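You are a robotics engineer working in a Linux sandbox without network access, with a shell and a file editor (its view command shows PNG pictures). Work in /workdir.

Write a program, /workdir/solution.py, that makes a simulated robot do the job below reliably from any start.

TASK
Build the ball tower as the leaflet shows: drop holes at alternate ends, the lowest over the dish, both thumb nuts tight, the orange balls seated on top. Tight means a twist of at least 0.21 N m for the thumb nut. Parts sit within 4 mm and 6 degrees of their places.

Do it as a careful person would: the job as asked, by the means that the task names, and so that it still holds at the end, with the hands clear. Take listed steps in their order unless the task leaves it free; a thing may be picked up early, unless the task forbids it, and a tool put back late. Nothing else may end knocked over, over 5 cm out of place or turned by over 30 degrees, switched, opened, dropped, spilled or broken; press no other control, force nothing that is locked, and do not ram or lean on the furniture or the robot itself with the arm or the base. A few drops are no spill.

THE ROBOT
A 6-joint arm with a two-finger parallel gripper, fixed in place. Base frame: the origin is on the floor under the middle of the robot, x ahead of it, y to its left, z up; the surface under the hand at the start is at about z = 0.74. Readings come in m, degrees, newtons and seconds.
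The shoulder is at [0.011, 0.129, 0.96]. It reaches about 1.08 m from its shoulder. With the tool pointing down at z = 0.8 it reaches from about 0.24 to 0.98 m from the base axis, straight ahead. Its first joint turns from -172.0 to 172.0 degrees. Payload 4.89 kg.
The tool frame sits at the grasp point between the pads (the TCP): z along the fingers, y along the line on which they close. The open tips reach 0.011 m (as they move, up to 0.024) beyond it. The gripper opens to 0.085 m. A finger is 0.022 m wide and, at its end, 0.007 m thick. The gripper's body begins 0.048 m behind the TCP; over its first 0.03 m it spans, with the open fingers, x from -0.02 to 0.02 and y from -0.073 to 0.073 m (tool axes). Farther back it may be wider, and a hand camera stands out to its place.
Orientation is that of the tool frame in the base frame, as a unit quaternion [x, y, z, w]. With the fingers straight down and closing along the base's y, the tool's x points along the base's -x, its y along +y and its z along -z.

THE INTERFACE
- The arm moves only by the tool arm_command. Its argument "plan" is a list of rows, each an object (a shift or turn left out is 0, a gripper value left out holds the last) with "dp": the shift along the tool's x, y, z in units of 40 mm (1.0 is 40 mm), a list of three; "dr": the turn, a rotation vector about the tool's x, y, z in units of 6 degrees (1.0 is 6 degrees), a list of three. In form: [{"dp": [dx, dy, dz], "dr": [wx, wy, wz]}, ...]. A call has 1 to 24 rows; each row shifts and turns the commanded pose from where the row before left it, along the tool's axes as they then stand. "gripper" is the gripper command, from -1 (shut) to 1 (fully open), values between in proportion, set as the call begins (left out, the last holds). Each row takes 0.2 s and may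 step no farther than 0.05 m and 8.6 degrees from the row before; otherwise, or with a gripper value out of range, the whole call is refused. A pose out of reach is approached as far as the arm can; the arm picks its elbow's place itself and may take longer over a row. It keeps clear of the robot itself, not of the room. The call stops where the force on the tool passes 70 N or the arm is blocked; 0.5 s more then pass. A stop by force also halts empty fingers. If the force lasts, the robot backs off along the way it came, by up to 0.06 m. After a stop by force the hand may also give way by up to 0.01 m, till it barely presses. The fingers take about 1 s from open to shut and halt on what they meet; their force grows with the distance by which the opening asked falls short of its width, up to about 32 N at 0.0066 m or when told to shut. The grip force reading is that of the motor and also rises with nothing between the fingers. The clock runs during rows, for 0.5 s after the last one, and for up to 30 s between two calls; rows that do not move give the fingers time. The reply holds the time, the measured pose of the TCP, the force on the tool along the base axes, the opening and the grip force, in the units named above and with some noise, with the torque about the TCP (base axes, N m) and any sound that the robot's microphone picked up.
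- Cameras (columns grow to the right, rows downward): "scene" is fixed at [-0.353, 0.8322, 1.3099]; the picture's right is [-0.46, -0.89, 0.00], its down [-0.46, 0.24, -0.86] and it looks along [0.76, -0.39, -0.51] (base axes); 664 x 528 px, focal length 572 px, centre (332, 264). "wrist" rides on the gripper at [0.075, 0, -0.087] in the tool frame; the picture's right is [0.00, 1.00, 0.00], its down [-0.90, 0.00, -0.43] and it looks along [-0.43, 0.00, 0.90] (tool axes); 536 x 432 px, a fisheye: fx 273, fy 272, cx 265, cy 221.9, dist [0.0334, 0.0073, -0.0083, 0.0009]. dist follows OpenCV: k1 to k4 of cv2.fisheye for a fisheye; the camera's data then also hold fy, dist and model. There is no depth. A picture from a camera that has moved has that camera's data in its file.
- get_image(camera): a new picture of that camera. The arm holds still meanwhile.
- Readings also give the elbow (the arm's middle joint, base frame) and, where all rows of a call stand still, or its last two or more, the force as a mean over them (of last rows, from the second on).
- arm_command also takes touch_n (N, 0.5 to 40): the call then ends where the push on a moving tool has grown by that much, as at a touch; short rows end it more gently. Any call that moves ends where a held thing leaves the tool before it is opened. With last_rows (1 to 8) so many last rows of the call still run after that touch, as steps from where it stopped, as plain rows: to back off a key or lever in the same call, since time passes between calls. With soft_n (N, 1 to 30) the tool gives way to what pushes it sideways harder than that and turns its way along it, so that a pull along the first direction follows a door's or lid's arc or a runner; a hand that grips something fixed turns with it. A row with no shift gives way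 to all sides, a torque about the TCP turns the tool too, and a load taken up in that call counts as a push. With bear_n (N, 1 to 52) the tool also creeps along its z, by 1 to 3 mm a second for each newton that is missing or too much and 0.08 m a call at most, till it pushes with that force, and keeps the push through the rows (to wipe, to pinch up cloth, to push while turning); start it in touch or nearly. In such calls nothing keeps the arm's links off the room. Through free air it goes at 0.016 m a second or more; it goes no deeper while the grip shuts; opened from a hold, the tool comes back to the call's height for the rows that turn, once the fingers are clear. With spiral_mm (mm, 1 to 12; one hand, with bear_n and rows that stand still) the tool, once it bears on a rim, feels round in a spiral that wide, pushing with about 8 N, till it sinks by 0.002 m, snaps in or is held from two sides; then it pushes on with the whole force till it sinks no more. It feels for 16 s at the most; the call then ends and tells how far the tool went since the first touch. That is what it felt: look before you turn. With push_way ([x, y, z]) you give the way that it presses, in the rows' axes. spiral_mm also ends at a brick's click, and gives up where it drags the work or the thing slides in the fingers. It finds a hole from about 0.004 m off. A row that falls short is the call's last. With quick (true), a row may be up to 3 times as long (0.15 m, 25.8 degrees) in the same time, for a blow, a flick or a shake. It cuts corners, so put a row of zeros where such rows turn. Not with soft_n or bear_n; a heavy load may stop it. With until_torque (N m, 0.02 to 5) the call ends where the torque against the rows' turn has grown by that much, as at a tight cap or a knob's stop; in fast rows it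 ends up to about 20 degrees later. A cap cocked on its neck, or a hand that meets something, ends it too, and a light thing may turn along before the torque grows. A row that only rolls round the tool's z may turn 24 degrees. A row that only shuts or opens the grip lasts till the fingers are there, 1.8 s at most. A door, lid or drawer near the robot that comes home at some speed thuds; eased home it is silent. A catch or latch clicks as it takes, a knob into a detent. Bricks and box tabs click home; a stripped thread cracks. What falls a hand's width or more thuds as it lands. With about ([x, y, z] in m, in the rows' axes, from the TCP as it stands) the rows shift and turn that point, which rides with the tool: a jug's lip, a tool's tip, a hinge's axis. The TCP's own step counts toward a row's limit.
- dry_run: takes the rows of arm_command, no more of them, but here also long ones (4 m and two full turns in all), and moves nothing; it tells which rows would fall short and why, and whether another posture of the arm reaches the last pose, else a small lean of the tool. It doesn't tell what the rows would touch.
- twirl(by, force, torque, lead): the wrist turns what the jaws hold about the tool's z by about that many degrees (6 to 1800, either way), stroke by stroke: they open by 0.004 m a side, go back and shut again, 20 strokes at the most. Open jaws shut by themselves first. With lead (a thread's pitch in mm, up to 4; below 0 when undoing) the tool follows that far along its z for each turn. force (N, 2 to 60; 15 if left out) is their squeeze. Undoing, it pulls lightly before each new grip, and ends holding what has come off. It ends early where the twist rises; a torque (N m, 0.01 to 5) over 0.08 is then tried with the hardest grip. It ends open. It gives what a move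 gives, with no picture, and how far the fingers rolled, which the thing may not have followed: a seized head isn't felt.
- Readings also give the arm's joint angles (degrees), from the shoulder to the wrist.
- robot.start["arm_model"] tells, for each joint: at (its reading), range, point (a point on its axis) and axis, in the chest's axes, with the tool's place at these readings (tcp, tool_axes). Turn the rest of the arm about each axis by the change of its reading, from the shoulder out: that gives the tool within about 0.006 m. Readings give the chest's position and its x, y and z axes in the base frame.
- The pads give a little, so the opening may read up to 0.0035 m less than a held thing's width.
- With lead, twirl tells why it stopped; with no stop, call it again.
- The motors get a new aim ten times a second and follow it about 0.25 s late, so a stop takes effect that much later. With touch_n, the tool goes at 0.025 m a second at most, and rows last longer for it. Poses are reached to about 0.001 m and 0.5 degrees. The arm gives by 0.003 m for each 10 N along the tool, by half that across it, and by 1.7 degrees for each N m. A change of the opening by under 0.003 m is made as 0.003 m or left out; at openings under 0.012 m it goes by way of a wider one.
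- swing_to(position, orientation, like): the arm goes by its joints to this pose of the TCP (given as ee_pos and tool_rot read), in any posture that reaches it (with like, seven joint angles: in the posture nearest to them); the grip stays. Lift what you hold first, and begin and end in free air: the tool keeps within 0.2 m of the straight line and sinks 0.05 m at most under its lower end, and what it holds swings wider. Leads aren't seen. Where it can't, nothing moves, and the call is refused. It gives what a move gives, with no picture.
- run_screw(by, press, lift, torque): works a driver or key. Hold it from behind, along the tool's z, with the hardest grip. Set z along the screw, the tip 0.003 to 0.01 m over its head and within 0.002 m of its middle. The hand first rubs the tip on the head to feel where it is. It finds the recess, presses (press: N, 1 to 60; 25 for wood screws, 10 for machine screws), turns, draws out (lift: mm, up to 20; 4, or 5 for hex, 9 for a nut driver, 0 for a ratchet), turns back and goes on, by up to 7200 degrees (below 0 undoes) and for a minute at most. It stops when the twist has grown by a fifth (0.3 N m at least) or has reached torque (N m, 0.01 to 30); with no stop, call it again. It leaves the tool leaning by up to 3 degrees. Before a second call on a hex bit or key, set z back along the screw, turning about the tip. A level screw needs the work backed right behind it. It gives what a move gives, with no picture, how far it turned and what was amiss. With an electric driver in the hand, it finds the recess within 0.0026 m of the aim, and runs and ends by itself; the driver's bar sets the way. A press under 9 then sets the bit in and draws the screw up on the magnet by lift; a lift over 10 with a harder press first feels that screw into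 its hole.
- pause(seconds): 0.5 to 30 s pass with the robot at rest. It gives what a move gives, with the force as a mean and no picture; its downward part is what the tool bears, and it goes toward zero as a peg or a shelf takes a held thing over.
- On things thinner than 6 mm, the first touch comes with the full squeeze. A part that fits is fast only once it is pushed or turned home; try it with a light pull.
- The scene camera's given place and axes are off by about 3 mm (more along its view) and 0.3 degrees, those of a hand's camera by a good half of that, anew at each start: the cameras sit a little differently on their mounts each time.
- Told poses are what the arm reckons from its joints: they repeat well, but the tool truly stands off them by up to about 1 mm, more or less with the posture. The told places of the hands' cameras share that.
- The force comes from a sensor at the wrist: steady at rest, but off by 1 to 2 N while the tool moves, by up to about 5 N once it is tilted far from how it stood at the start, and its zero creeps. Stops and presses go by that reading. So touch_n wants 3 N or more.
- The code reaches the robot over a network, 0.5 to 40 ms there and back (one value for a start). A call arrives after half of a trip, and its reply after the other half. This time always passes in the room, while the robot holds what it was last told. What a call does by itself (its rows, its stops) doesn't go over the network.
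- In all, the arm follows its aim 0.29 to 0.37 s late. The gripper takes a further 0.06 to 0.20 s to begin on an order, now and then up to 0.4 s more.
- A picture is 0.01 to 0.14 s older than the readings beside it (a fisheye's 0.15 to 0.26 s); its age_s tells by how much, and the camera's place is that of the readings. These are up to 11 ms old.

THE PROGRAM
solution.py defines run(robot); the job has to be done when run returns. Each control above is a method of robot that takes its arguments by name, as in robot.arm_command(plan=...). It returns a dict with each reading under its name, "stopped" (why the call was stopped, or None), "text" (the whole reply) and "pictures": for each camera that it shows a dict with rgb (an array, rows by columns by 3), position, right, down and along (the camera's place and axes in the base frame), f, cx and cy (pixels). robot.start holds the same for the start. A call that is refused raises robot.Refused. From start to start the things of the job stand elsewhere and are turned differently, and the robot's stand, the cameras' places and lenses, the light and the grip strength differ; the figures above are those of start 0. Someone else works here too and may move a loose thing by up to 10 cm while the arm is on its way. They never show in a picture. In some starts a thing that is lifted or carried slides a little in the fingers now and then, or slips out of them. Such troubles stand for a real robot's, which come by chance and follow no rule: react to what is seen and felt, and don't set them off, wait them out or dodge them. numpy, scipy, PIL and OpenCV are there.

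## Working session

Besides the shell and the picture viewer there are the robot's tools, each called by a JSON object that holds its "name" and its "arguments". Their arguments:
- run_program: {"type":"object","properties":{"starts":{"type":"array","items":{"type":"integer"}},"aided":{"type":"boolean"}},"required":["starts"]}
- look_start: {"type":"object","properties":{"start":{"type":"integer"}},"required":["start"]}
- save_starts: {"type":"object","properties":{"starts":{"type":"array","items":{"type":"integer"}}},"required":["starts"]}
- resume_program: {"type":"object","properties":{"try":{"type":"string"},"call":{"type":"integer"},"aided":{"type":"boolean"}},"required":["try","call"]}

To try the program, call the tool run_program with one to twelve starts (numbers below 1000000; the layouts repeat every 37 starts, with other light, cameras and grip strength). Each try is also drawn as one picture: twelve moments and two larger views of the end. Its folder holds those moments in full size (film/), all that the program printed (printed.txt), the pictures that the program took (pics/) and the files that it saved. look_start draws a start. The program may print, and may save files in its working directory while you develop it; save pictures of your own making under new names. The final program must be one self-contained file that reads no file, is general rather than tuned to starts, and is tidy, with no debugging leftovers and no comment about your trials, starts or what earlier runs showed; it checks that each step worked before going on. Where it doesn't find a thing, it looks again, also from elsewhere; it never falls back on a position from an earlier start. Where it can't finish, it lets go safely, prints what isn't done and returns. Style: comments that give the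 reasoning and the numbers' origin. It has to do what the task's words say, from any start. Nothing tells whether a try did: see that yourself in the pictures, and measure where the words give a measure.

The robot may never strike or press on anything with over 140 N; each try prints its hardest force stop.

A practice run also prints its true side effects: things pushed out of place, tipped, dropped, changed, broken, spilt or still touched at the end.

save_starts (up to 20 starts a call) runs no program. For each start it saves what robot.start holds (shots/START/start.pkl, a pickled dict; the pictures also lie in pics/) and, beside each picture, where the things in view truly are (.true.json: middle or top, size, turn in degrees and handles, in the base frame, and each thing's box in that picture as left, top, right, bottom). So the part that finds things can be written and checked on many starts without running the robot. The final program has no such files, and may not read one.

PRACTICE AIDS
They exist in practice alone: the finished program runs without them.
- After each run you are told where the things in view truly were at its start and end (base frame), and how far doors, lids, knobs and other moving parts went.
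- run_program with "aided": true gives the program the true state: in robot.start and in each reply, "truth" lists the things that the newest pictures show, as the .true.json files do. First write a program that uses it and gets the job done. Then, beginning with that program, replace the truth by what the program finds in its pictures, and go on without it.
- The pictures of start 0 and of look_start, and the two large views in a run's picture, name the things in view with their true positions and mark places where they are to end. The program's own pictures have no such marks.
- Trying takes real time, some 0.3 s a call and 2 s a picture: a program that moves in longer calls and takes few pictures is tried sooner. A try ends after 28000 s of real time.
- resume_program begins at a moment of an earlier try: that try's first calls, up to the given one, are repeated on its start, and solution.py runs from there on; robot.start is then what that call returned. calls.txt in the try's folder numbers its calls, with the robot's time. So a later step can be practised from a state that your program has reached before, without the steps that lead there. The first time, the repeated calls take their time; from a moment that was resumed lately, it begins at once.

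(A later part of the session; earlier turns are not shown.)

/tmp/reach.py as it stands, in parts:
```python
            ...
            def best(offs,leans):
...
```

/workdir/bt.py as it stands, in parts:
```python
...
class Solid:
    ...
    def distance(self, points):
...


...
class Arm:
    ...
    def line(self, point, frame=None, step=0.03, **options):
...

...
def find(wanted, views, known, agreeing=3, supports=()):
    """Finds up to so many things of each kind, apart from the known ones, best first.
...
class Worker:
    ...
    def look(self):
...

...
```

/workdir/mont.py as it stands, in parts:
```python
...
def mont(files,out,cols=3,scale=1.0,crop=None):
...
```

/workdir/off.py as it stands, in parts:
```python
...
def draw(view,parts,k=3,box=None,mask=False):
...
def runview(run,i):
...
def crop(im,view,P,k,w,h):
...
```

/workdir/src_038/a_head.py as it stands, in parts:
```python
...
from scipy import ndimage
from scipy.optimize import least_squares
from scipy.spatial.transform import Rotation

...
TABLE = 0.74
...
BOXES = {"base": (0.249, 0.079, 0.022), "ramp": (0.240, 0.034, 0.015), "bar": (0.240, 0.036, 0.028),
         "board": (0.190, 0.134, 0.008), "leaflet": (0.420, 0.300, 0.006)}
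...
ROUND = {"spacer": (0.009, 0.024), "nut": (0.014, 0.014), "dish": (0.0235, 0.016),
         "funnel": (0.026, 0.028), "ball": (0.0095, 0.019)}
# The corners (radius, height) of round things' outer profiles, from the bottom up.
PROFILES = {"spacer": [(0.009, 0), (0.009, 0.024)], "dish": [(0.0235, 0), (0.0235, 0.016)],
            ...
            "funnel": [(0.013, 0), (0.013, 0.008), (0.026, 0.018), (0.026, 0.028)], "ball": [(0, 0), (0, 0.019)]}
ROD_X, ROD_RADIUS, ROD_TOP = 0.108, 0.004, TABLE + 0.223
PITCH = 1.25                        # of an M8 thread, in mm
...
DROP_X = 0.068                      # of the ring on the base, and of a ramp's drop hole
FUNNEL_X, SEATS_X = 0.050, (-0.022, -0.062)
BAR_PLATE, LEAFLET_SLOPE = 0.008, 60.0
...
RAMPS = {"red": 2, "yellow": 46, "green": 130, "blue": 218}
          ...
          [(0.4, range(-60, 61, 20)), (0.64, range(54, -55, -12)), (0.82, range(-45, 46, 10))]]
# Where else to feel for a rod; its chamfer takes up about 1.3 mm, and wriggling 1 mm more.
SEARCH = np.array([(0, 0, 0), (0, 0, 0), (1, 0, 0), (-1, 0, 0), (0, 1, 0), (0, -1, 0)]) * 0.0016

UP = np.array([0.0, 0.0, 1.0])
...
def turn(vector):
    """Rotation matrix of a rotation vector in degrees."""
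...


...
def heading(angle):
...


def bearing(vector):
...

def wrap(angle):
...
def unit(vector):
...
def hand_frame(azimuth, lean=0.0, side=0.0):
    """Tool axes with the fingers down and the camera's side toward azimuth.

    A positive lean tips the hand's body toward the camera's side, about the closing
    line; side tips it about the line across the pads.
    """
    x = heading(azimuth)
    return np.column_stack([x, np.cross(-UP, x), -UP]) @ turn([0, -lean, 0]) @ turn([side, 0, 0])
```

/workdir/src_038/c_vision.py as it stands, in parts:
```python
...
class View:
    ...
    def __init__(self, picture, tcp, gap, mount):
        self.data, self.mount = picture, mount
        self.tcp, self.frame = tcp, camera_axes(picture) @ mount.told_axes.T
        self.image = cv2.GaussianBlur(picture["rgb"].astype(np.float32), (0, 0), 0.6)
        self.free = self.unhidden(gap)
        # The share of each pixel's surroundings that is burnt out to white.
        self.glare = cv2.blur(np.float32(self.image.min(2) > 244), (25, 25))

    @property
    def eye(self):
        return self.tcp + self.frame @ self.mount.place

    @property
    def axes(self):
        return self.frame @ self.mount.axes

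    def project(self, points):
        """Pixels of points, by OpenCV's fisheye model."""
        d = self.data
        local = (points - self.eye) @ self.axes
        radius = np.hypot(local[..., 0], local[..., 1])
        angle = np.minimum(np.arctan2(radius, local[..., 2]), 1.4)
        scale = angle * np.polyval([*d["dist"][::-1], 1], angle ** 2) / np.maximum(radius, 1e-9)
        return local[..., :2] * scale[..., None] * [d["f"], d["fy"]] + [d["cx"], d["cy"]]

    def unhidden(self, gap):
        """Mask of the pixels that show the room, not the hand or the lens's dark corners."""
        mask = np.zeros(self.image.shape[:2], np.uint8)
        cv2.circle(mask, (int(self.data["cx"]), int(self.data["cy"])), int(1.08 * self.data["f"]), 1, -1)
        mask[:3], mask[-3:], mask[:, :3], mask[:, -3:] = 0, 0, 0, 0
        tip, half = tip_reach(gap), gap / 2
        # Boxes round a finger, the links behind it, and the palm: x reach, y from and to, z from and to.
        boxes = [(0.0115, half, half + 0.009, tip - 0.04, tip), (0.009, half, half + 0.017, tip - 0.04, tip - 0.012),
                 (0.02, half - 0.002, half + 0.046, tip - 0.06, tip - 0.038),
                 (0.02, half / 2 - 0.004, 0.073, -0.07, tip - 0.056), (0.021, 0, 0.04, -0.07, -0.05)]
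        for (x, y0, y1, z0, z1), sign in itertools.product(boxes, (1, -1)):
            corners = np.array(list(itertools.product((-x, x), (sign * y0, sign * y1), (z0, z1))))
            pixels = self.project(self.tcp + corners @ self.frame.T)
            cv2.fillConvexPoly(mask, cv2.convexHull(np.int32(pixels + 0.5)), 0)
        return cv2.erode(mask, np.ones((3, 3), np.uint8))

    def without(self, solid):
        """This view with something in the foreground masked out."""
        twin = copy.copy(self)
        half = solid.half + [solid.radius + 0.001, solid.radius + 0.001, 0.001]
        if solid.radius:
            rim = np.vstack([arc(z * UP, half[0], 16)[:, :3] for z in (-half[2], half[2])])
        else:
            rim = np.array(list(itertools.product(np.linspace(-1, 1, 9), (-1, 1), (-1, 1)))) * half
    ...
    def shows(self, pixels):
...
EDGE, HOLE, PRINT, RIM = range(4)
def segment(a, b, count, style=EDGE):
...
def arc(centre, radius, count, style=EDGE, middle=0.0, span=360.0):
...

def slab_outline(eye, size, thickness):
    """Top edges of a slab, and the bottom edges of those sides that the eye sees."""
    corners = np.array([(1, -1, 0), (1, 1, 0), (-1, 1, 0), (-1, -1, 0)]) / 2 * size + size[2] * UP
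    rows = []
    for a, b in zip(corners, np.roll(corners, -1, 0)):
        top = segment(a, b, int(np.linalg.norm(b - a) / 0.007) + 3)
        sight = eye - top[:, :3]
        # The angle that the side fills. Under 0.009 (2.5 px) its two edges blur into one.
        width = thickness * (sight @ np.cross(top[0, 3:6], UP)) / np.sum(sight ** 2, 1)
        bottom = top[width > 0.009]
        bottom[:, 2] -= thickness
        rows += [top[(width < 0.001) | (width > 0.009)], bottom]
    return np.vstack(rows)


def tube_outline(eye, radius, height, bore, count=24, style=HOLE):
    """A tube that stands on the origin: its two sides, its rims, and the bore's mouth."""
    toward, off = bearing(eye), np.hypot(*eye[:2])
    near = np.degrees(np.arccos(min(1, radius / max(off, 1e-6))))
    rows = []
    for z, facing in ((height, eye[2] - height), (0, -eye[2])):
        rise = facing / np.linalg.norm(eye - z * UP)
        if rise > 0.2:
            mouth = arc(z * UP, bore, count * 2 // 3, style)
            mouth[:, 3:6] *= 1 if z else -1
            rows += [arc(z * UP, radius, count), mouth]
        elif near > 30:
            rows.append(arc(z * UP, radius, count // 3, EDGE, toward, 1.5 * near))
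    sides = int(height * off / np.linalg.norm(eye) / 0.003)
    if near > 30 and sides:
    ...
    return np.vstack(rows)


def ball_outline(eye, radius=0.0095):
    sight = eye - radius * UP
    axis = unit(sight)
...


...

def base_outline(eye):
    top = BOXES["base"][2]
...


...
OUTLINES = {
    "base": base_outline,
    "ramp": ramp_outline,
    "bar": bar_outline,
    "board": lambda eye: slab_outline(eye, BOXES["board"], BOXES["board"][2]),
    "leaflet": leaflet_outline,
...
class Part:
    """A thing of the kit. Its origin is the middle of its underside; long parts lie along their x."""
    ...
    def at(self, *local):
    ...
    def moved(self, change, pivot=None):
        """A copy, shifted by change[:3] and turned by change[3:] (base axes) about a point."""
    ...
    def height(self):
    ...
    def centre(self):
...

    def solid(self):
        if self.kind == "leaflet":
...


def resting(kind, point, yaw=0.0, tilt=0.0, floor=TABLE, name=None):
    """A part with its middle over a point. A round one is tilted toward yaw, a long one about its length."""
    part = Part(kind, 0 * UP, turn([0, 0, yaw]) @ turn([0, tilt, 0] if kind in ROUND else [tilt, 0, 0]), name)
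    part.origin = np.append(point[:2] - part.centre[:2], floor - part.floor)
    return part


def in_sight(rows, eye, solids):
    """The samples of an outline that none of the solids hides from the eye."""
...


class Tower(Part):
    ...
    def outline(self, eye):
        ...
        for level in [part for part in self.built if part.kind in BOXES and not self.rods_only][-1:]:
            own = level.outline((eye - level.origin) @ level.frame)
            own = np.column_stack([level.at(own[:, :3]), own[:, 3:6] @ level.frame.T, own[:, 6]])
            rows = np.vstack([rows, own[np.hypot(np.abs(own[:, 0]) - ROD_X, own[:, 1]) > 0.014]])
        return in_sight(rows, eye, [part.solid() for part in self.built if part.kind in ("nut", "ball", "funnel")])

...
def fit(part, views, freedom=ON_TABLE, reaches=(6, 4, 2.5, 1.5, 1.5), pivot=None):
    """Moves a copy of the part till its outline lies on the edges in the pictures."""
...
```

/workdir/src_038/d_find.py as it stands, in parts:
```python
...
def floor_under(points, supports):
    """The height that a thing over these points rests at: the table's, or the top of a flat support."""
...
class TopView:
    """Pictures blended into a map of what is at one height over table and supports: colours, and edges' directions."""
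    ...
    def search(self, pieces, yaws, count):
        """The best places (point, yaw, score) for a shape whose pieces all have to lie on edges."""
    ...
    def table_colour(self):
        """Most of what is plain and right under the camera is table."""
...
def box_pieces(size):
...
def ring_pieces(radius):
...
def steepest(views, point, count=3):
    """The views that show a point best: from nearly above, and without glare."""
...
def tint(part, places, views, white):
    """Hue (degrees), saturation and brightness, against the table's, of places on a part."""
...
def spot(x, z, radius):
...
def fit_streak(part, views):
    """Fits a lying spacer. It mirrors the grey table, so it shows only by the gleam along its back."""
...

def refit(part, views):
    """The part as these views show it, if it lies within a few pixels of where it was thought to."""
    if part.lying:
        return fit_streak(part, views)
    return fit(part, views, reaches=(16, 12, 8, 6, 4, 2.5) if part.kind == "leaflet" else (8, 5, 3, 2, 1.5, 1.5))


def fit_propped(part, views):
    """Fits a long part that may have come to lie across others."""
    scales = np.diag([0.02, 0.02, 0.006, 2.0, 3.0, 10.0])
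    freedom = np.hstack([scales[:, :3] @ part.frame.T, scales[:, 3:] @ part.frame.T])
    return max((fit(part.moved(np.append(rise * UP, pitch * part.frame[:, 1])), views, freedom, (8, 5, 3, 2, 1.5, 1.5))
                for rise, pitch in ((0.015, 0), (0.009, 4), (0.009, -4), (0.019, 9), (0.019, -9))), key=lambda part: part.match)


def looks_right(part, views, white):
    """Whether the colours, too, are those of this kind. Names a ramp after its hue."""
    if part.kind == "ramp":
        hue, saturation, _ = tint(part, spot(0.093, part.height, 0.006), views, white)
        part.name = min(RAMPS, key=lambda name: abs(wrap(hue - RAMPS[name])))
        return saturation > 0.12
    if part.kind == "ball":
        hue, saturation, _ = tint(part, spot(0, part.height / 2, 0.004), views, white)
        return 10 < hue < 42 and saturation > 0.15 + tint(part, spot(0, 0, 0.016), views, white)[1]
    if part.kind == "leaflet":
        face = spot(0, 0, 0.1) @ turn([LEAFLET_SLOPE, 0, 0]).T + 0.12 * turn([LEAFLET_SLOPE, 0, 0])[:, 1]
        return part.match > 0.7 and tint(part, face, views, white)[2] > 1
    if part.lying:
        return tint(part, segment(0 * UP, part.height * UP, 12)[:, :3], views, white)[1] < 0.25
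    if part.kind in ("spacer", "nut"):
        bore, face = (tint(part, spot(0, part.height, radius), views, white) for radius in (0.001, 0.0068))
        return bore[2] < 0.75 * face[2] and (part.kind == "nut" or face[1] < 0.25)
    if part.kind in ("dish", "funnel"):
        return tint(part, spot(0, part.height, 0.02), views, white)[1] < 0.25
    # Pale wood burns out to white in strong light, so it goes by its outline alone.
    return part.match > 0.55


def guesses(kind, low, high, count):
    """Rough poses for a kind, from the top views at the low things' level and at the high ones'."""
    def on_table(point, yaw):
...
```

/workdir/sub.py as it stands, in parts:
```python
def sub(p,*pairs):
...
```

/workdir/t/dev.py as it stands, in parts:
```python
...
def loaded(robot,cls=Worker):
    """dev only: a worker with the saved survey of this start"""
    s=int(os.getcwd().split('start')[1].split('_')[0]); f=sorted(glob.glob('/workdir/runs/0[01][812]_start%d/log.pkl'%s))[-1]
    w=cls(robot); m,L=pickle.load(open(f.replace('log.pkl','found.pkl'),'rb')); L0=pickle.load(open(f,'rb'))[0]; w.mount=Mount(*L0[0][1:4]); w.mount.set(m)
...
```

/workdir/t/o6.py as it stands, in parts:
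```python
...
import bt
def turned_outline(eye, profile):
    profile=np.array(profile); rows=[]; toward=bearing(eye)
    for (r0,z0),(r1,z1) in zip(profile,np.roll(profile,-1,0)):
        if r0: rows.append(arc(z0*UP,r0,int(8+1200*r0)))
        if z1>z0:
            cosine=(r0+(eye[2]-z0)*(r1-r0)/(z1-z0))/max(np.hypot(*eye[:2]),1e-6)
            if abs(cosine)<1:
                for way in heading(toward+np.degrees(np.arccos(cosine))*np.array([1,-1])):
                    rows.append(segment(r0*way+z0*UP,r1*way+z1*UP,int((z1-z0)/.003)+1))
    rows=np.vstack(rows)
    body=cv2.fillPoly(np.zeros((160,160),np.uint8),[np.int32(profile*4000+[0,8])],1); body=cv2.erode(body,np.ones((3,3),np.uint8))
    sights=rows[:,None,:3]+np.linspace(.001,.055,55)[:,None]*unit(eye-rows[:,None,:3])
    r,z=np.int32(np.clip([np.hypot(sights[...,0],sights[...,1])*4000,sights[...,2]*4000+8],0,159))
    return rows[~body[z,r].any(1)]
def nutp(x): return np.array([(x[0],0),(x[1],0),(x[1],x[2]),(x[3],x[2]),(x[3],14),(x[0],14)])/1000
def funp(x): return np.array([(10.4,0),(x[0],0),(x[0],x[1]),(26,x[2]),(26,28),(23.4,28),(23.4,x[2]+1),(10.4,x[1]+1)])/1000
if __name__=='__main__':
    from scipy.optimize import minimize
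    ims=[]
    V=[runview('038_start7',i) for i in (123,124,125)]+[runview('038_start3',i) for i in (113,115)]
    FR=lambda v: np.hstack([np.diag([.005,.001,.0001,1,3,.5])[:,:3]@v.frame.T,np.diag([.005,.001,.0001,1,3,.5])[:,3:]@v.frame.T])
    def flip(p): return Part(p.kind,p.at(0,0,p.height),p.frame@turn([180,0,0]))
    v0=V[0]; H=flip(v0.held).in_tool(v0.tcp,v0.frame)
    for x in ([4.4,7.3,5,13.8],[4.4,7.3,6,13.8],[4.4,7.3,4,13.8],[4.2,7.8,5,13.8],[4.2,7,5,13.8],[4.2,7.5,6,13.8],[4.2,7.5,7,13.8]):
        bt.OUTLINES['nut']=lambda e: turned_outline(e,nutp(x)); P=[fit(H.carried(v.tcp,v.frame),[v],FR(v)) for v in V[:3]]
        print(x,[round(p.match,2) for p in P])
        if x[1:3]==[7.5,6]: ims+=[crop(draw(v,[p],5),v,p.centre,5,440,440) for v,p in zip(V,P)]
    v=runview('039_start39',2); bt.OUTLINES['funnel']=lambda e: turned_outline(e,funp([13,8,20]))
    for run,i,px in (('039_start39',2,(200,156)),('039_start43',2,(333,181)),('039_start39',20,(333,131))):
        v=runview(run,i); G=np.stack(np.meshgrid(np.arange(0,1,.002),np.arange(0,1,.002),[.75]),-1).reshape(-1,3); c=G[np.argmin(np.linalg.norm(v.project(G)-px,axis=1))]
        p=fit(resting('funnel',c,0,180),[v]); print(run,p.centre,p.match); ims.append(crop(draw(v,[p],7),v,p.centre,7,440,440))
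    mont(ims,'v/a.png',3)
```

```bash
cd /workdir
cat > /tmp/p1.py <<'EOF'
import sys; sys.path.insert(0,'/workdir')
from sub import sub
sub('src/a_head.py',
(('# The corners (radius, height) of round','ROD_X, ROD_RADIUS'),'''# Half cross-sections: corners (distance from the middle, height), in mm, up the outside and down the inside.
PROFILES = {kind: np.array(corners) / 1000 for kind, corners in {
    "spacer": [(4.4, 0), (9, 0), (9, 24), (4.4, 24)],
    "nut": [(4.4, 0), (7.4, 0), (7.4, 6), (14, 6), (14, 14), (4.4, 14)],
    "dish": [(0, 0), (23.5, 0), (23.5, 16), (21, 16), (21, 2.5), (0, 2.5)],
    "funnel": [(10.4, 0), (13.7, 0), (13.7, 8), (18, 8), (26, 16.5), (26, 28), (23.4, 28), (23.4, 17.5), (10.4, 9)],
    "ball": [(0, 0), (9.5, 9.5), (0, 19)],
    "ramp": [(17, 0), (17, 15)], "bar": [(9, 0), (18, 20), (18, 28)], "base": [(39.5, 0), (39.5, 22)]}.items()}
# The tilts at which these cross-sections can come to rest after a fall.
TILTS = {"spacer": (0, 90), "nut": (0, 42, 90, 180), "dish": (0, 90, 180), "funnel": (0, 53, 90, 180), "ball": (0,),
         "ramp": (0, 90, -90, 180), "bar": (0, 66, -66, 90, -90, 180)}
'''),
('''# Where else to feel for a rod; its chamfer takes up about 1.3 mm, and wriggling 1 mm more.
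SEARCH = np.array([(0, 0, 0), (0, 0, 0), (1, 0, 0), (-1, 0, 0), (0, 1, 0), (0, -1, 0)]) * 0.0016
''','''# Where else to feel for a rod, toward the camera's side and along the closing line. Its chamfer takes
# up about 1.3 mm, and wriggling 1 mm more. One picture tells least about the first of these two ways.
SEARCH = np.array([(0, 0), (0, 0), (1, 0), (-1, 0), (2, 0), (-2, 0), (0, 1), (0, -1)]) * 0.0016
'''),
(('    A positive lean tips',None),'''    side tips the closing line out of the level. A positive lean then tips the hand's
    body about that line, toward the camera's side.
    """
    x = heading(azimuth)
    return np.column_stack([x, np.cross(-UP, x), -UP]) @ turn([side, 0, 0]) @ turn([0, -lean, 0])


def way_up(frames):
    """The steepest way up between the pads. Along it, open fingers pass a thing without touching it."""
    closing = frames[..., 1]
    return unit(UP - closing[..., 2:] * closing)
'''))

sub('src/c_vision.py',
(('def slab_outline','def tube_outline'),'''def placed(rows, origin, frame=np.eye(3)):
    return np.column_stack([rows[:, :3] @ frame.T + origin, rows[:, 3:6] @ frame.T, rows[:, 6]])


def slab_outline(eye, size, thickness):
    """The edges of the face of a slab that is toward the eye, and the far edges of those sides that it sees."""
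    middle = (size[2] - thickness / 2) * UP
    # The narrow faces are only taken where the eye is over 60 degrees off the wide ones.
    roll = turn([90 * round(bearing([(eye - middle)[2] * 1.7, -eye[1]]) / 90), 0, 0])
    eye, size = (eye - middle) @ roll, np.abs([*size[:2], thickness] @ roll)
    corners = np.array([(1, -1, 1), (1, 1, 1), (-1, 1, 1), (-1, -1, 1)]) * size / 2
    rows = []
    for a, b in zip(corners, np.roll(corners, -1, 0)):
        top = segment(a, b, int(np.linalg.norm(b - a) / 0.007) + 3)
        sight = eye - top[:, :3]
        # The angle that the side fills. Under 0.009 (2.5 px) its two edges blur into one.
        width = size[2] * (sight @ np.cross(top[0, 3:6], UP)) / np.sum(sight ** 2, 1)
        rows += [top[(width < 0.001) | (width > 0.009)], placed(top[width > 0.009], -size[2] * UP)]
    return placed(np.vstack(rows), middle, roll)


def holes_outline(eye, holes, bottom, top):
    """The mouths of holes (x, radius) through a slab, on whichever face the eye sees well."""
    rise = unit(eye - (bottom + top) / 2 * UP)[2]
    if abs(rise) < 0.2:
        return []
    face = (top * UP, np.eye(3)) if rise > 0 else (bottom * UP, turn([180, 0, 0]))
    return [placed(arc([x, 0, 0], radius, int(7 + 1200 * radius), HOLE), *face) for x, radius in holes]


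'''),
(('def ball_outline','def base_outline'),'''def turned_outline(eye, profile):
    """All the rims and flanks of a round thing that the thing itself does not hide from the eye."""
    rows = [arc(z * UP, radius, int(8 + 1200 * radius)) for radius, z in profile if radius]
    for (r0, z0), (r1, z1) in zip(profile, profile[1:]):
        # Sights graze a cone this far round from the side that faces the eye.
        cosine = (r0 + (eye[2] - z0) * (r1 - r0) / (z1 - z0)) / max(np.hypot(*eye[:2]), 1e-6) if z1 > z0 else 1
        for way in heading(bearing(eye) + np.degrees(np.arccos(cosine)) * np.array([1, -1])) if abs(cosine) < 1 else ():
            rows.append(segment(r0 * way + z0 * UP, r1 * way + z1 * UP, int((z1 - z0) / 0.003) + 1))
    rows = np.vstack(rows)
    # Each sight is followed through a drawing of the cross-section, at 4 px to the millimetre.
    body = cv2.erode(cv2.fillPoly(np.zeros((160, 160), np.uint8), [np.int32(profile * 4000 + 8)], 1), np.ones((3, 3)))
    sights = rows[:, None, :3] + np.linspace(0.001, 0.055, 55)[:, None] * unit(eye - rows[:, None, :3])
    across, up = np.int32(np.clip(np.array([np.hypot(*sights.T[:2]), sights.T[2]]) * 4000 + 8, 0, 159))
    return rows[~body[up, across].any(0)]


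def ball_outline(eye, radius=0.0095):
    sight = eye - radius * UP
    axis = unit(sight)
    side = unit(np.cross(axis, [0.3, 1, 0]))
    sine = radius / np.linalg.norm(sight)
    return placed(arc(radius * sine * UP, radius * np.sqrt(1 - sine ** 2), 24), radius * UP,
                  np.column_stack([side, np.cross(axis, side), axis]))


def ramp_outline(eye):
    top, rise = BOXES["ramp"][2], unit(eye)[2]
    holes = [(-ROD_X, 0.0044), (ROD_X, 0.0044)] + [(DROP_X, 0.0105)] * int(rise < 0)
    rows = [slab_outline(eye, BOXES["ramp"], top)] + holes_outline(eye, holes, 0, top)
    if rise > 0.2:
        # The channel: square at its shallow end, round about the drop hole.
        rows += [segment([-0.0845, 0.0105, top], [-0.0845, -0.0105, top], 6), arc([DROP_X, 0, top], 0.0105, 12, HOLE, 0, 170)]
        rows += [segment([-0.06, y, top], [DROP_X, y, top], 14) for y in (-0.0105, 0.0105)]
    return np.vstack(rows)


def bar_outline(eye):
    top, rise = BOXES["bar"][2], unit(eye)[2]
    holes = [(FUNNEL_X, 0.014), (SEATS_X[0], 0.006), (SEATS_X[1], 0.006)] + [(-ROD_X, 0.0043), (ROD_X, 0.0043)] * int(rise > 0)
    rows = [slab_outline(eye, BOXES["bar"], BAR_PLATE)] + holes_outline(eye, holes, top - BAR_PLATE, top)
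    # From above, the plate hides the two legs that it stands on.
    for foot in np.array([[-ROD_X, 0, 0], [ROD_X, 0, 0]]) if eye[2] < 0.6 * abs(eye[1]) else ():
        rows.append(placed(tube_outline(eye - foot, 0.009, top - BAR_PLATE, 0.0044), foot))
    return np.vstack(rows)


'''),
(('    @property\n    def lying','    def solid(self)'),'''    @property
    def lying(self):
        """Whether it is more than 5 degrees off the upright."""
        return bool(self.frame[2, 2] < 0.996)

    @property
    def tilt(self):
        """As resting takes it."""
        return bearing([self.frame[2, 2], np.hypot(*self.frame[2, :2]) if self.kind in ROUND else self.frame[2, 1]])

    @property
    def floor(self):
        """The height of its lowest point."""
        out, up = PROFILES[self.kind].T
        if self.kind == "ball":
            return self.centre[2] - out.max()
        if self.kind in ROUND:
            return self.origin[2] + np.min(up * self.frame[2, 2] - out * np.hypot(*self.frame[2, :2]))
        ends = BOXES[self.kind][0] / 2 * abs(self.frame[2, 0])
        return self.origin[2] + np.min(up * self.frame[2, 2] - out * abs(self.frame[2, 1])) - ends

    @property
    def band(self):
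        """Where the pads can hold it, which is where it is widest: that width, and the band's thickness and height."""
        out, up = PROFILES[self.kind].T
        return 2 * out.max(), np.ptp(up[out == out.max()]), np.mean(up[out == out.max()])

    def outline(self, eye):
        if self.lying and self.kind in ("nut", "dish", "funnel"):
            return turned_outline(eye, PROFILES[self.kind])
        return OUTLINES[self.shape](eye)

'''),
('''            own = level.outline((eye - level.origin) @ level.frame)
            own = np.column_stack([level.at(own[:, :3]), own[:, 3:6] @ level.frame.T, own[:, 6]])
''','''            own = placed(level.outline((eye - level.origin) @ level.frame), level.origin, level.frame)
'''))
EOF
python3 /tmp/p1.py && ./build.sh t/dev.py t/e9.py && cat > /tmp/t1.py <<'EOF'
import sys; sys.path.insert(0,'/workdir')
from off import *
def truth(v,key): return [t for t in v.st['truth'] or [] if key in t['name']]
ims=[]
for run,i,key,kind in (('039_start39',11,'top','bar'),('039_start44',None,'red','ramp'),('038_start4',100,'top','bar'),('038_start8',100,'top','bar'),('037_start3',None,'green','ramp'),('039_start43',None,'top','bar')):
    n=len(glob.glob(f'runs/{run}/view*.pkl')); best=None
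    for j in ([i] if 0 else range(max(0,n-16),n)):
        v=runview(run,j); T=truth(v,key)
        if T and T[0]['tilt']>3:
            c=np.array(T[0]['centre']); sc=unit(v.eye-c)[2]*v.shows(v.project(c))
            if best is None or sc>best[0]: best=(sc,j,v,T[0])
    if not best: print(run,'none'); continue
    _,j,v,t=best; c=np.array(t['centre'])
    H=[fit(resting(kind,c,t['yaw']+f,tl,TABLE+(.008 if run=='039_start39' else 0)),[v]) for tl in TILTS[kind] for f in (0,180)]
    print(run,j,t['tilt'],t['centre'],[(round(h.tilt),round(h.match,2)) for h in H]); p=max(H,key=lambda h:h.match)
    ims.append(crop(draw(v,[p],2),v,p.centre,2,500,440))
mont(ims,'v/a.png',3)
EOF
python3 /tmp/t1.py
```

```text
039_start39 30 157 [0.317, 0.686, 0.768] [(0, np.float64(0.33)), (0, np.float64(0.28)), (66, np.float64(0.25)), (66, np.float64(0.2)), (-66, np.float64(0.2)), (-66, np.float64(0.24)), (90, np.float64(0.3)), (90, np.float64(0.37)), (-90, np.float64(0.37)), (-90, np.float64(0.3)), (180, np.float64(0.4)), (180, np.float64(0.32))]
039_start44 32 180 [0.796, 0.135, 0.747] [(0, np.float64(0.66)), (0, np.float64(0.56)), (90, np.float64(0.79)), (90, np.float64(0.79)), (-90, np.float64(0.79)), (-90, np.float64(0.79)), (180, np.float64(0.9)), (180, np.float64(0.71))]
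038_start4 126 65 [0.955, 0.5, 0.754] [(0, np.float64(0.23)), (0, np.float64(0.24)), (66, np.float64(0.11)), (66, np.float64(0.61)), (-66, np.float64(0.61)), (-66, np.float64(0.13)), (90, np.float64(0.37)), (90, np.float64(0.35)), (-90, np.float64(0.39)), (-90, np.float64(0.36)), (180, np.float64(0.34)), (180, np.float64(0.35))]
038_start8 129 90 [0.994, 0.511, 0.758] [(0, np.float64(0.13)), (0, np.float64(0.14)), (66, np.float64(0.32)), (66, np.float64(0.27)), (-66, np.float64(0.27)), (-66, np.float64(0.39)), (90, np.float64(0.82)), (90, np.float64(0.19)), (-90, np.float64(0.19)), (-90, np.float64(0.68)), (180, np.float64(0.36)), (180, np.float64(0.33))]
037_start3 122 90 [0.769, 0.113, 0.757] [(0, np.float64(0.11)), (0, np.float64(0.11)), (90, np.float64(0.59)), (90, np.float64(0.59)), (-90, np.float64(0.59)), (-90, np.float64(0.59)), (180, np.float64(0.08)), (180, np.float64(0.06))]
039_start43 27 8 [0.698, 0.147, 0.769] [(0, np.float64(0.6)), (0, np.float64(0.42)), (66, np.float64(0.16)), (66, np.float64(0.13)), (-66, np.float64(0.12)), (-66, np.float64(0.14)), (90, np.float64(0.18)), (90, np.float64(0.18)), (-90, np.float64(0.18)), (-90, np.float64(0.18)), (180, np.float64(0.1)), (180, np.float64(0.11))]
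```

View /workdir/v/a.png

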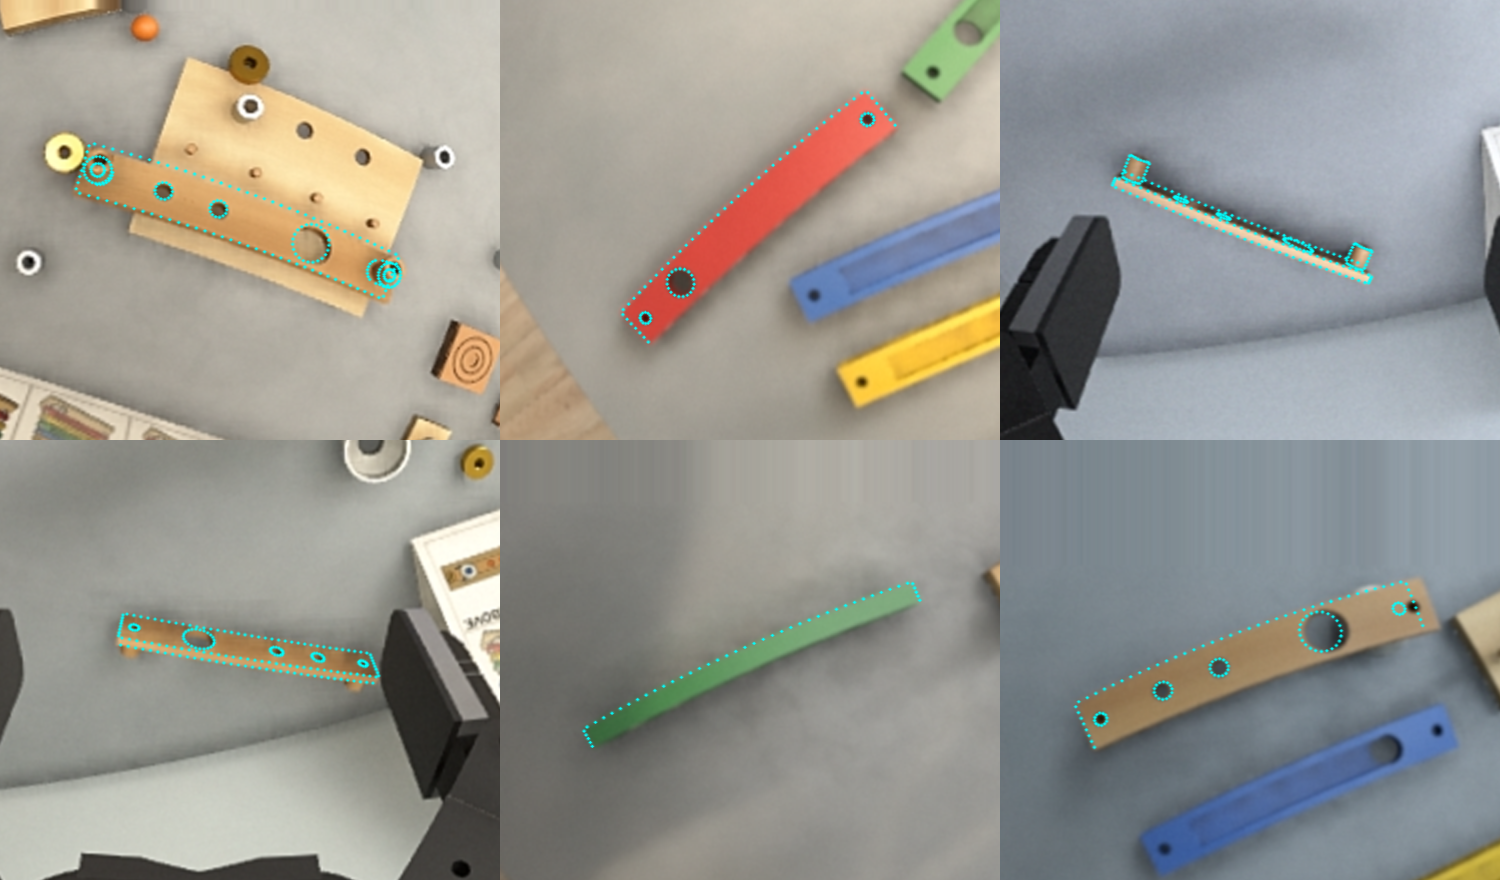

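```bash
cd /workdir && cat > /tmp/p2.py <<'EOF'
import sys; sys.path.insert(0,'/workdir')
from sub import sub
sub('src/c_vision.py',
('''    @property
    def lying(self):''','''    @property
    def rolled(self):
        """Whether it is a spacer that lies on its side."""
        return self.kind == "spacer" and abs(self.frame[2, 2]) < 0.7

    @property
    def lying(self):'''),
(('def resting(','def in_sight'),'''def resting(kind, point, yaw=0.0, tilt=0.0, floor=TABLE, name=None):
    """A part with its band over a point. A round one is tilted toward yaw, a long one about its length."""
    part = Part(kind, 0 * UP, turn([0, 0, yaw]) @ turn([0, tilt, 0] if kind in ROUND else [tilt, 0, 0]), name)
    part.origin = np.append(point[:2] - part.waist[:2], floor - part.floor)
    return part


'''),
('''    def outline(self, eye):
        if self.lying''','''    @property
    def waist(self):
        return self.at(0, 0, self.band[2])

    def outline(self, eye):
        if self.lying'''))
sub('src/d_find.py',
(('def refit(',None),'''def refit(part, views):
    """The part as these views show it, if it lies within a few pixels of where it was thought to."""
    if part.rolled:
        return fit_streak(part, views)
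    return fit(part, views, reaches=(16, 12, 8, 6, 4, 2.5) if part.kind == "leaflet" else (8, 5, 3, 2, 1.5, 1.5))


def fit_propped(part, views):
    """Fits a part that may have come to lie partly on others. That is less likely, so it counts for less."""
    if part.kind in BOXES:
        lifts = [(0.015, 0, 0), (0.009, 0, 4), (0.009, 0, -4), (0.019, 0, 9), (0.019, 0, -9), (0.009, 18, 0), (0.009, -18, 0)]
    else:
        lifts = [(0.008, 0, 0)] + [(0.006, *20 * heading(way)[:2]) for way in range(0, 360, 90)]
    axes = turn([0, 0, part.yaw]).T
    freedom = block_diag(np.diag([0.02, 0.02, 0.006]), np.diag([6.0, 6.0, 10.0]) @ axes)
    best = max((fit(part.moved(np.append(rise * UP, np.array([roll, pitch, 0]) @ axes)), views, freedom, (8, 5, 3, 2, 1.5, 1.5))
                for rise, roll, pitch in lifts), key=lambda part: part.match)
    best.match = (best.match - 0.1) * (best.floor > TABLE - 0.004)
    return best


def best_first(parts):
    return sorted(parts, key=lambda part: -part.match)


def looks_right(part, views, white):
    """Whether the colours, too, are those of this kind. Names a ramp after its hue."""
    if part.kind == "ramp":
        hue, saturation, _ = tint(part, spot(0.093, part.height / 2, 0.004), views, white)
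        part.name = min(RAMPS, key=lambda name: abs(wrap(hue - RAMPS[name])))
        return saturation > 0.12
    if part.kind == "ball":
        hue, saturation, _ = tint(part, spot(0, part.height / 2, 0.004), views, white)
        return 10 < hue < 42 and saturation > 0.15 + tint(part, spot(0, 0, 0.016), views, white)[1]
    if part.kind == "leaflet":
        face = spot(0, 0, 0.1) @ turn([LEAFLET_SLOPE, 0, 0]).T + 0.12 * turn([LEAFLET_SLOPE, 0, 0])[:, 1]
        return part.match > 0.7 and tint(part, face, views, white)[2] > 1
    if part.rolled:
        return tint(part, segment(0 * UP, part.height * UP, 12)[:, :3], views, white)[1] < 0.25
    if part.kind == "nut" and part.lying:
        hue, saturation, _ = tint(part, spot(0, part.band[2], 0.01), views, white)
        return 25 < hue < 75 and saturation > 0.2
    if part.kind in ("spacer", "nut"):
        bore, face = (tint(part, spot(0, part.height, radius), views, white) for radius in (0.001, 0.0068))
        return bore[2] < 0.75 * face[2] and (part.kind == "nut" or face[1] < 0.25)
    if part.kind in ("dish", "funnel"):
        return tint(part, spot(0, part.height, 0.02), views, white)[1] < 0.25
    # Pale wood burns out to white in strong light, so it goes by its outline alone.
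    return part.match > 0.55 or part.lying


def guesses(kind, tilt, low, high, count):
    """Rough poses for a kind at this tilt, from the top views at the low things' level and at the high ones'.
    Each is a list of the poses that look alike from above."""
    if kind == "leaflet":
        foot = [segment([x, 0, 0], [x + 0.14, 0, 0], 8) for x in (-0.21, -0.07, 0.07)]
        return [[Part(kind, [*point[:2], TABLE], turn([0, 0, yaw + 180 * (heading(yaw + 90) @ point < 0)]))]
                for point, yaw, _ in low.search(foot, np.arange(0, 180, 2), 16)]
    if kind == "spacer" and tilt:
        return [[resting(kind, point, yaw, 90)] for point, yaw, _ in low.search(box_pieces((0.023, 0.009)), np.arange(0, 180, 15), 120)]
    model = resting(kind, 0 * UP, 0, tilt, 0)
    width, thickness, _ = model.band
    across, tall = np.abs(model.frame[1:, 1:]) @ [width, thickness] if kind in BOXES else (width, thickness)
    top = high if model.waist[2] + tall / 2 > 0.02 else low
    if kind in BOXES:
        return [[resting(kind, point, yaw + flip, tilt) for flip in (0, 180)]
                for point, yaw, _ in top.search(box_pieces((BOXES[kind][0], across)), np.arange(0, 180, 3), count + 6)]
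    if tilt % 180:
        rows = placed(model.outline((UP - model.origin) @ model.frame), model.origin, model.frame)
        pieces, yaws = [third[::3] for third in np.array_split(rows[np.argsort(bearing(rows.T))], 3)], np.arange(0, 360, 20)
    else:
        pieces, yaws = ring_pieces(width / 2) + (ring_pieces(0.0044) if kind in ("spacer", "nut") else []), [0]
    return [[resting(kind, point, yaw, tilt)] for point, yaw, _ in top.search(pieces, yaws, 2 * count + 14)]


def find(wanted, views, known, agreeing=3, supports=(), fallen=False):
    """Finds up to so many things of each kind, apart from the known ones, best first.

    A find has to match in that many views at once, which rules out the leaflet's drawings.
    Round things are looked for on the table, on the parts' tray and on the supports.
    Fallen things may lie in any way; such finds are less sure, and want a closer look.
    """
    low, high = (TopView(views, TABLE + height, supports=supports) for height in (0.012, 0.025))
    white, found = low.table_colour(), []

    def taken(part):
        return any(other.solid().distance(part.centre) < 0.004 or part.kind == "ramp" and other.name == part.name
                   for other in known + found if other.kind != "board")

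    def set_down(part):
        if part.kind in ROUND:
            trays = [other for other in known + found if other.kind == "board"]
            rise = floor_under(part.centre, [*supports, *trays]) - TABLE
            # A ball lies in one of the tray's holes.
            part.origin[2] += rise - 0.0022 * (part.kind == "ball" and rise > 0)
        return part

    def seen_in(part):
        return steepest(views, part.centre, 6 if part.kind == "leaflet" else agreeing)

    for kind in sorted(wanted, key=["leaflet", "base", "board", "ramp", "bar", "funnel", "dish", "nut", "ball", "spacer"].index):
        missing = wanted[kind]
        # A lying spacer's match is of another sort, so the standing ones are taken first.
        for tilts in [(0,), (90,)] if kind == "spacer" else [TILTS[kind] if fallen else (0,)]:
            places = [list(map(set_down, poses)) for tilt in tilts if missing for poses in guesses(kind, tilt, low, high, missing)]
            fitted = best_first(best_first(refit(pose, seen_in(pose)) for pose in poses)[0]
                                for poses in places if seen_in(poses[0]) and not taken(poses[0]))
            if fallen and kind in BOXES:
                fitted = best_first(fitted + [fit_propped(part, seen_in(part)) for part in fitted[:4] if part.match < 0.65])
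            for part in fitted:
                if missing and part.match > 0.45 - 0.1 * fallen and looks_right(part, seen_in(part), white) and not taken(part):
                    found.append(part)
                    missing -= 1
    return found


def identify(guess, views):
    """Tries all the ways in which a fallen part may lie on close-ups of it, and gives the best."""
    floor = TABLE if guess.kind in BOXES else guess.floor
    poses = [resting(guess.kind, guess.waist, guess.yaw + yaw, tilt, floor, guess.name) for tilt in TILTS[guess.kind]
             for yaw in ((0, 180) if guess.kind in BOXES else range(0, 360, 45) if tilt % 180 else (0,))]
    fitted = best_first(fit(pose, views, reaches=(14, 10, 7, 4, 2.5, 1.5, 1.5)) for pose in [guess] + poses)
    return best_first(fitted + [fit_propped(part, views) for part in fitted[:4] if part.kind != "ball"])[0]
'''))
sub('src/a_head.py',('from scipy.optimize import least_squares\n','from scipy.linalg import block_diag\n'),
('''"bar": [(9, 0), (18, 20), (18, 28)], "base": [(39.5, 0), (39.5, 22)]}.items()}''','''"bar": [(9, 0), (18, 20), (18, 28)],
    "base": [(39.5, 0), (39.5, 22)], "board": [(67, 0), (67, 8)]}.items()}'''))
EOF
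grep -n least_squares src/*.py; python3 /tmp/p2.py; cat t/o4.py | head -50
```

```text
src/a_head.py:8:from scipy.optimize import least_squares
import sys; sys.path.insert(0,'/workdir')
from off import *
import os
NAME={'spacer':'spacer','nut':'nut','funnel':'hopper','ramp':'ramp','bar':'bar','dish':'dish','ball':'orange'}
def records():
    out=[]
    for d in sorted(glob.glob('runs/03[78]_start*')):
        fs=sorted(glob.glob(d+'/view*.pkl')); S=[pickle.load(open(f,'rb'))[1:] for f in fs]
        for i,(p,F,gap,st) in enumerate(S):
            if st['held'] and not S[i-1][3]['held'] and i+2<len(S) and S[i+1][3]['held']:
                out.append((d[5:],i))
    return out
if __name__=='__main__':
  R=records(); pickle.dump(R,open('/tmp/recs.pkl','wb')); rows={}
  for run,i in R:
    v,n=runview(run,i),runview(run,i+1); h=v.held
    if h.lying: continue
    T=[t for t in (v.st['truth'] or []) if NAME[h.kind] in t['name'] and np.linalg.norm(np.array(t['centre'])-h.centre)<.01]
    if not T: continue
    t=np.array(T[0]['centre']); a=(t-h.centre)@v.frame*1000; b=(t-Part(*n.st['held']).carried(v.tcp,v.frame).centre)@v.frame*1000
    rows.setdefault(h.kind,[]).append((run,*a,*b,np.degrees(np.arcsin(v.frame[2,0]))))
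  for k,r in rows.items():
    A=np.array([x[1:] for x in r]); print(k,len(A),'prior mean',A[:,:3].mean(0),'sd',A[:,:3].std(0),' fit mean',A[:,3:6].mean(0),'sd',A[:,3:6].std(0))
    if k in('spacer','nut'):
        for run in sorted({x[0] for x in r}):
            B=np.array([x[1:] for x in r if x[0]==run]); print('   ',run,len(B),B[:,:3].mean(0),B[:,:3].std(0),'|',B[:,3:6].mean(0),B[:,3:6].std(0))
```

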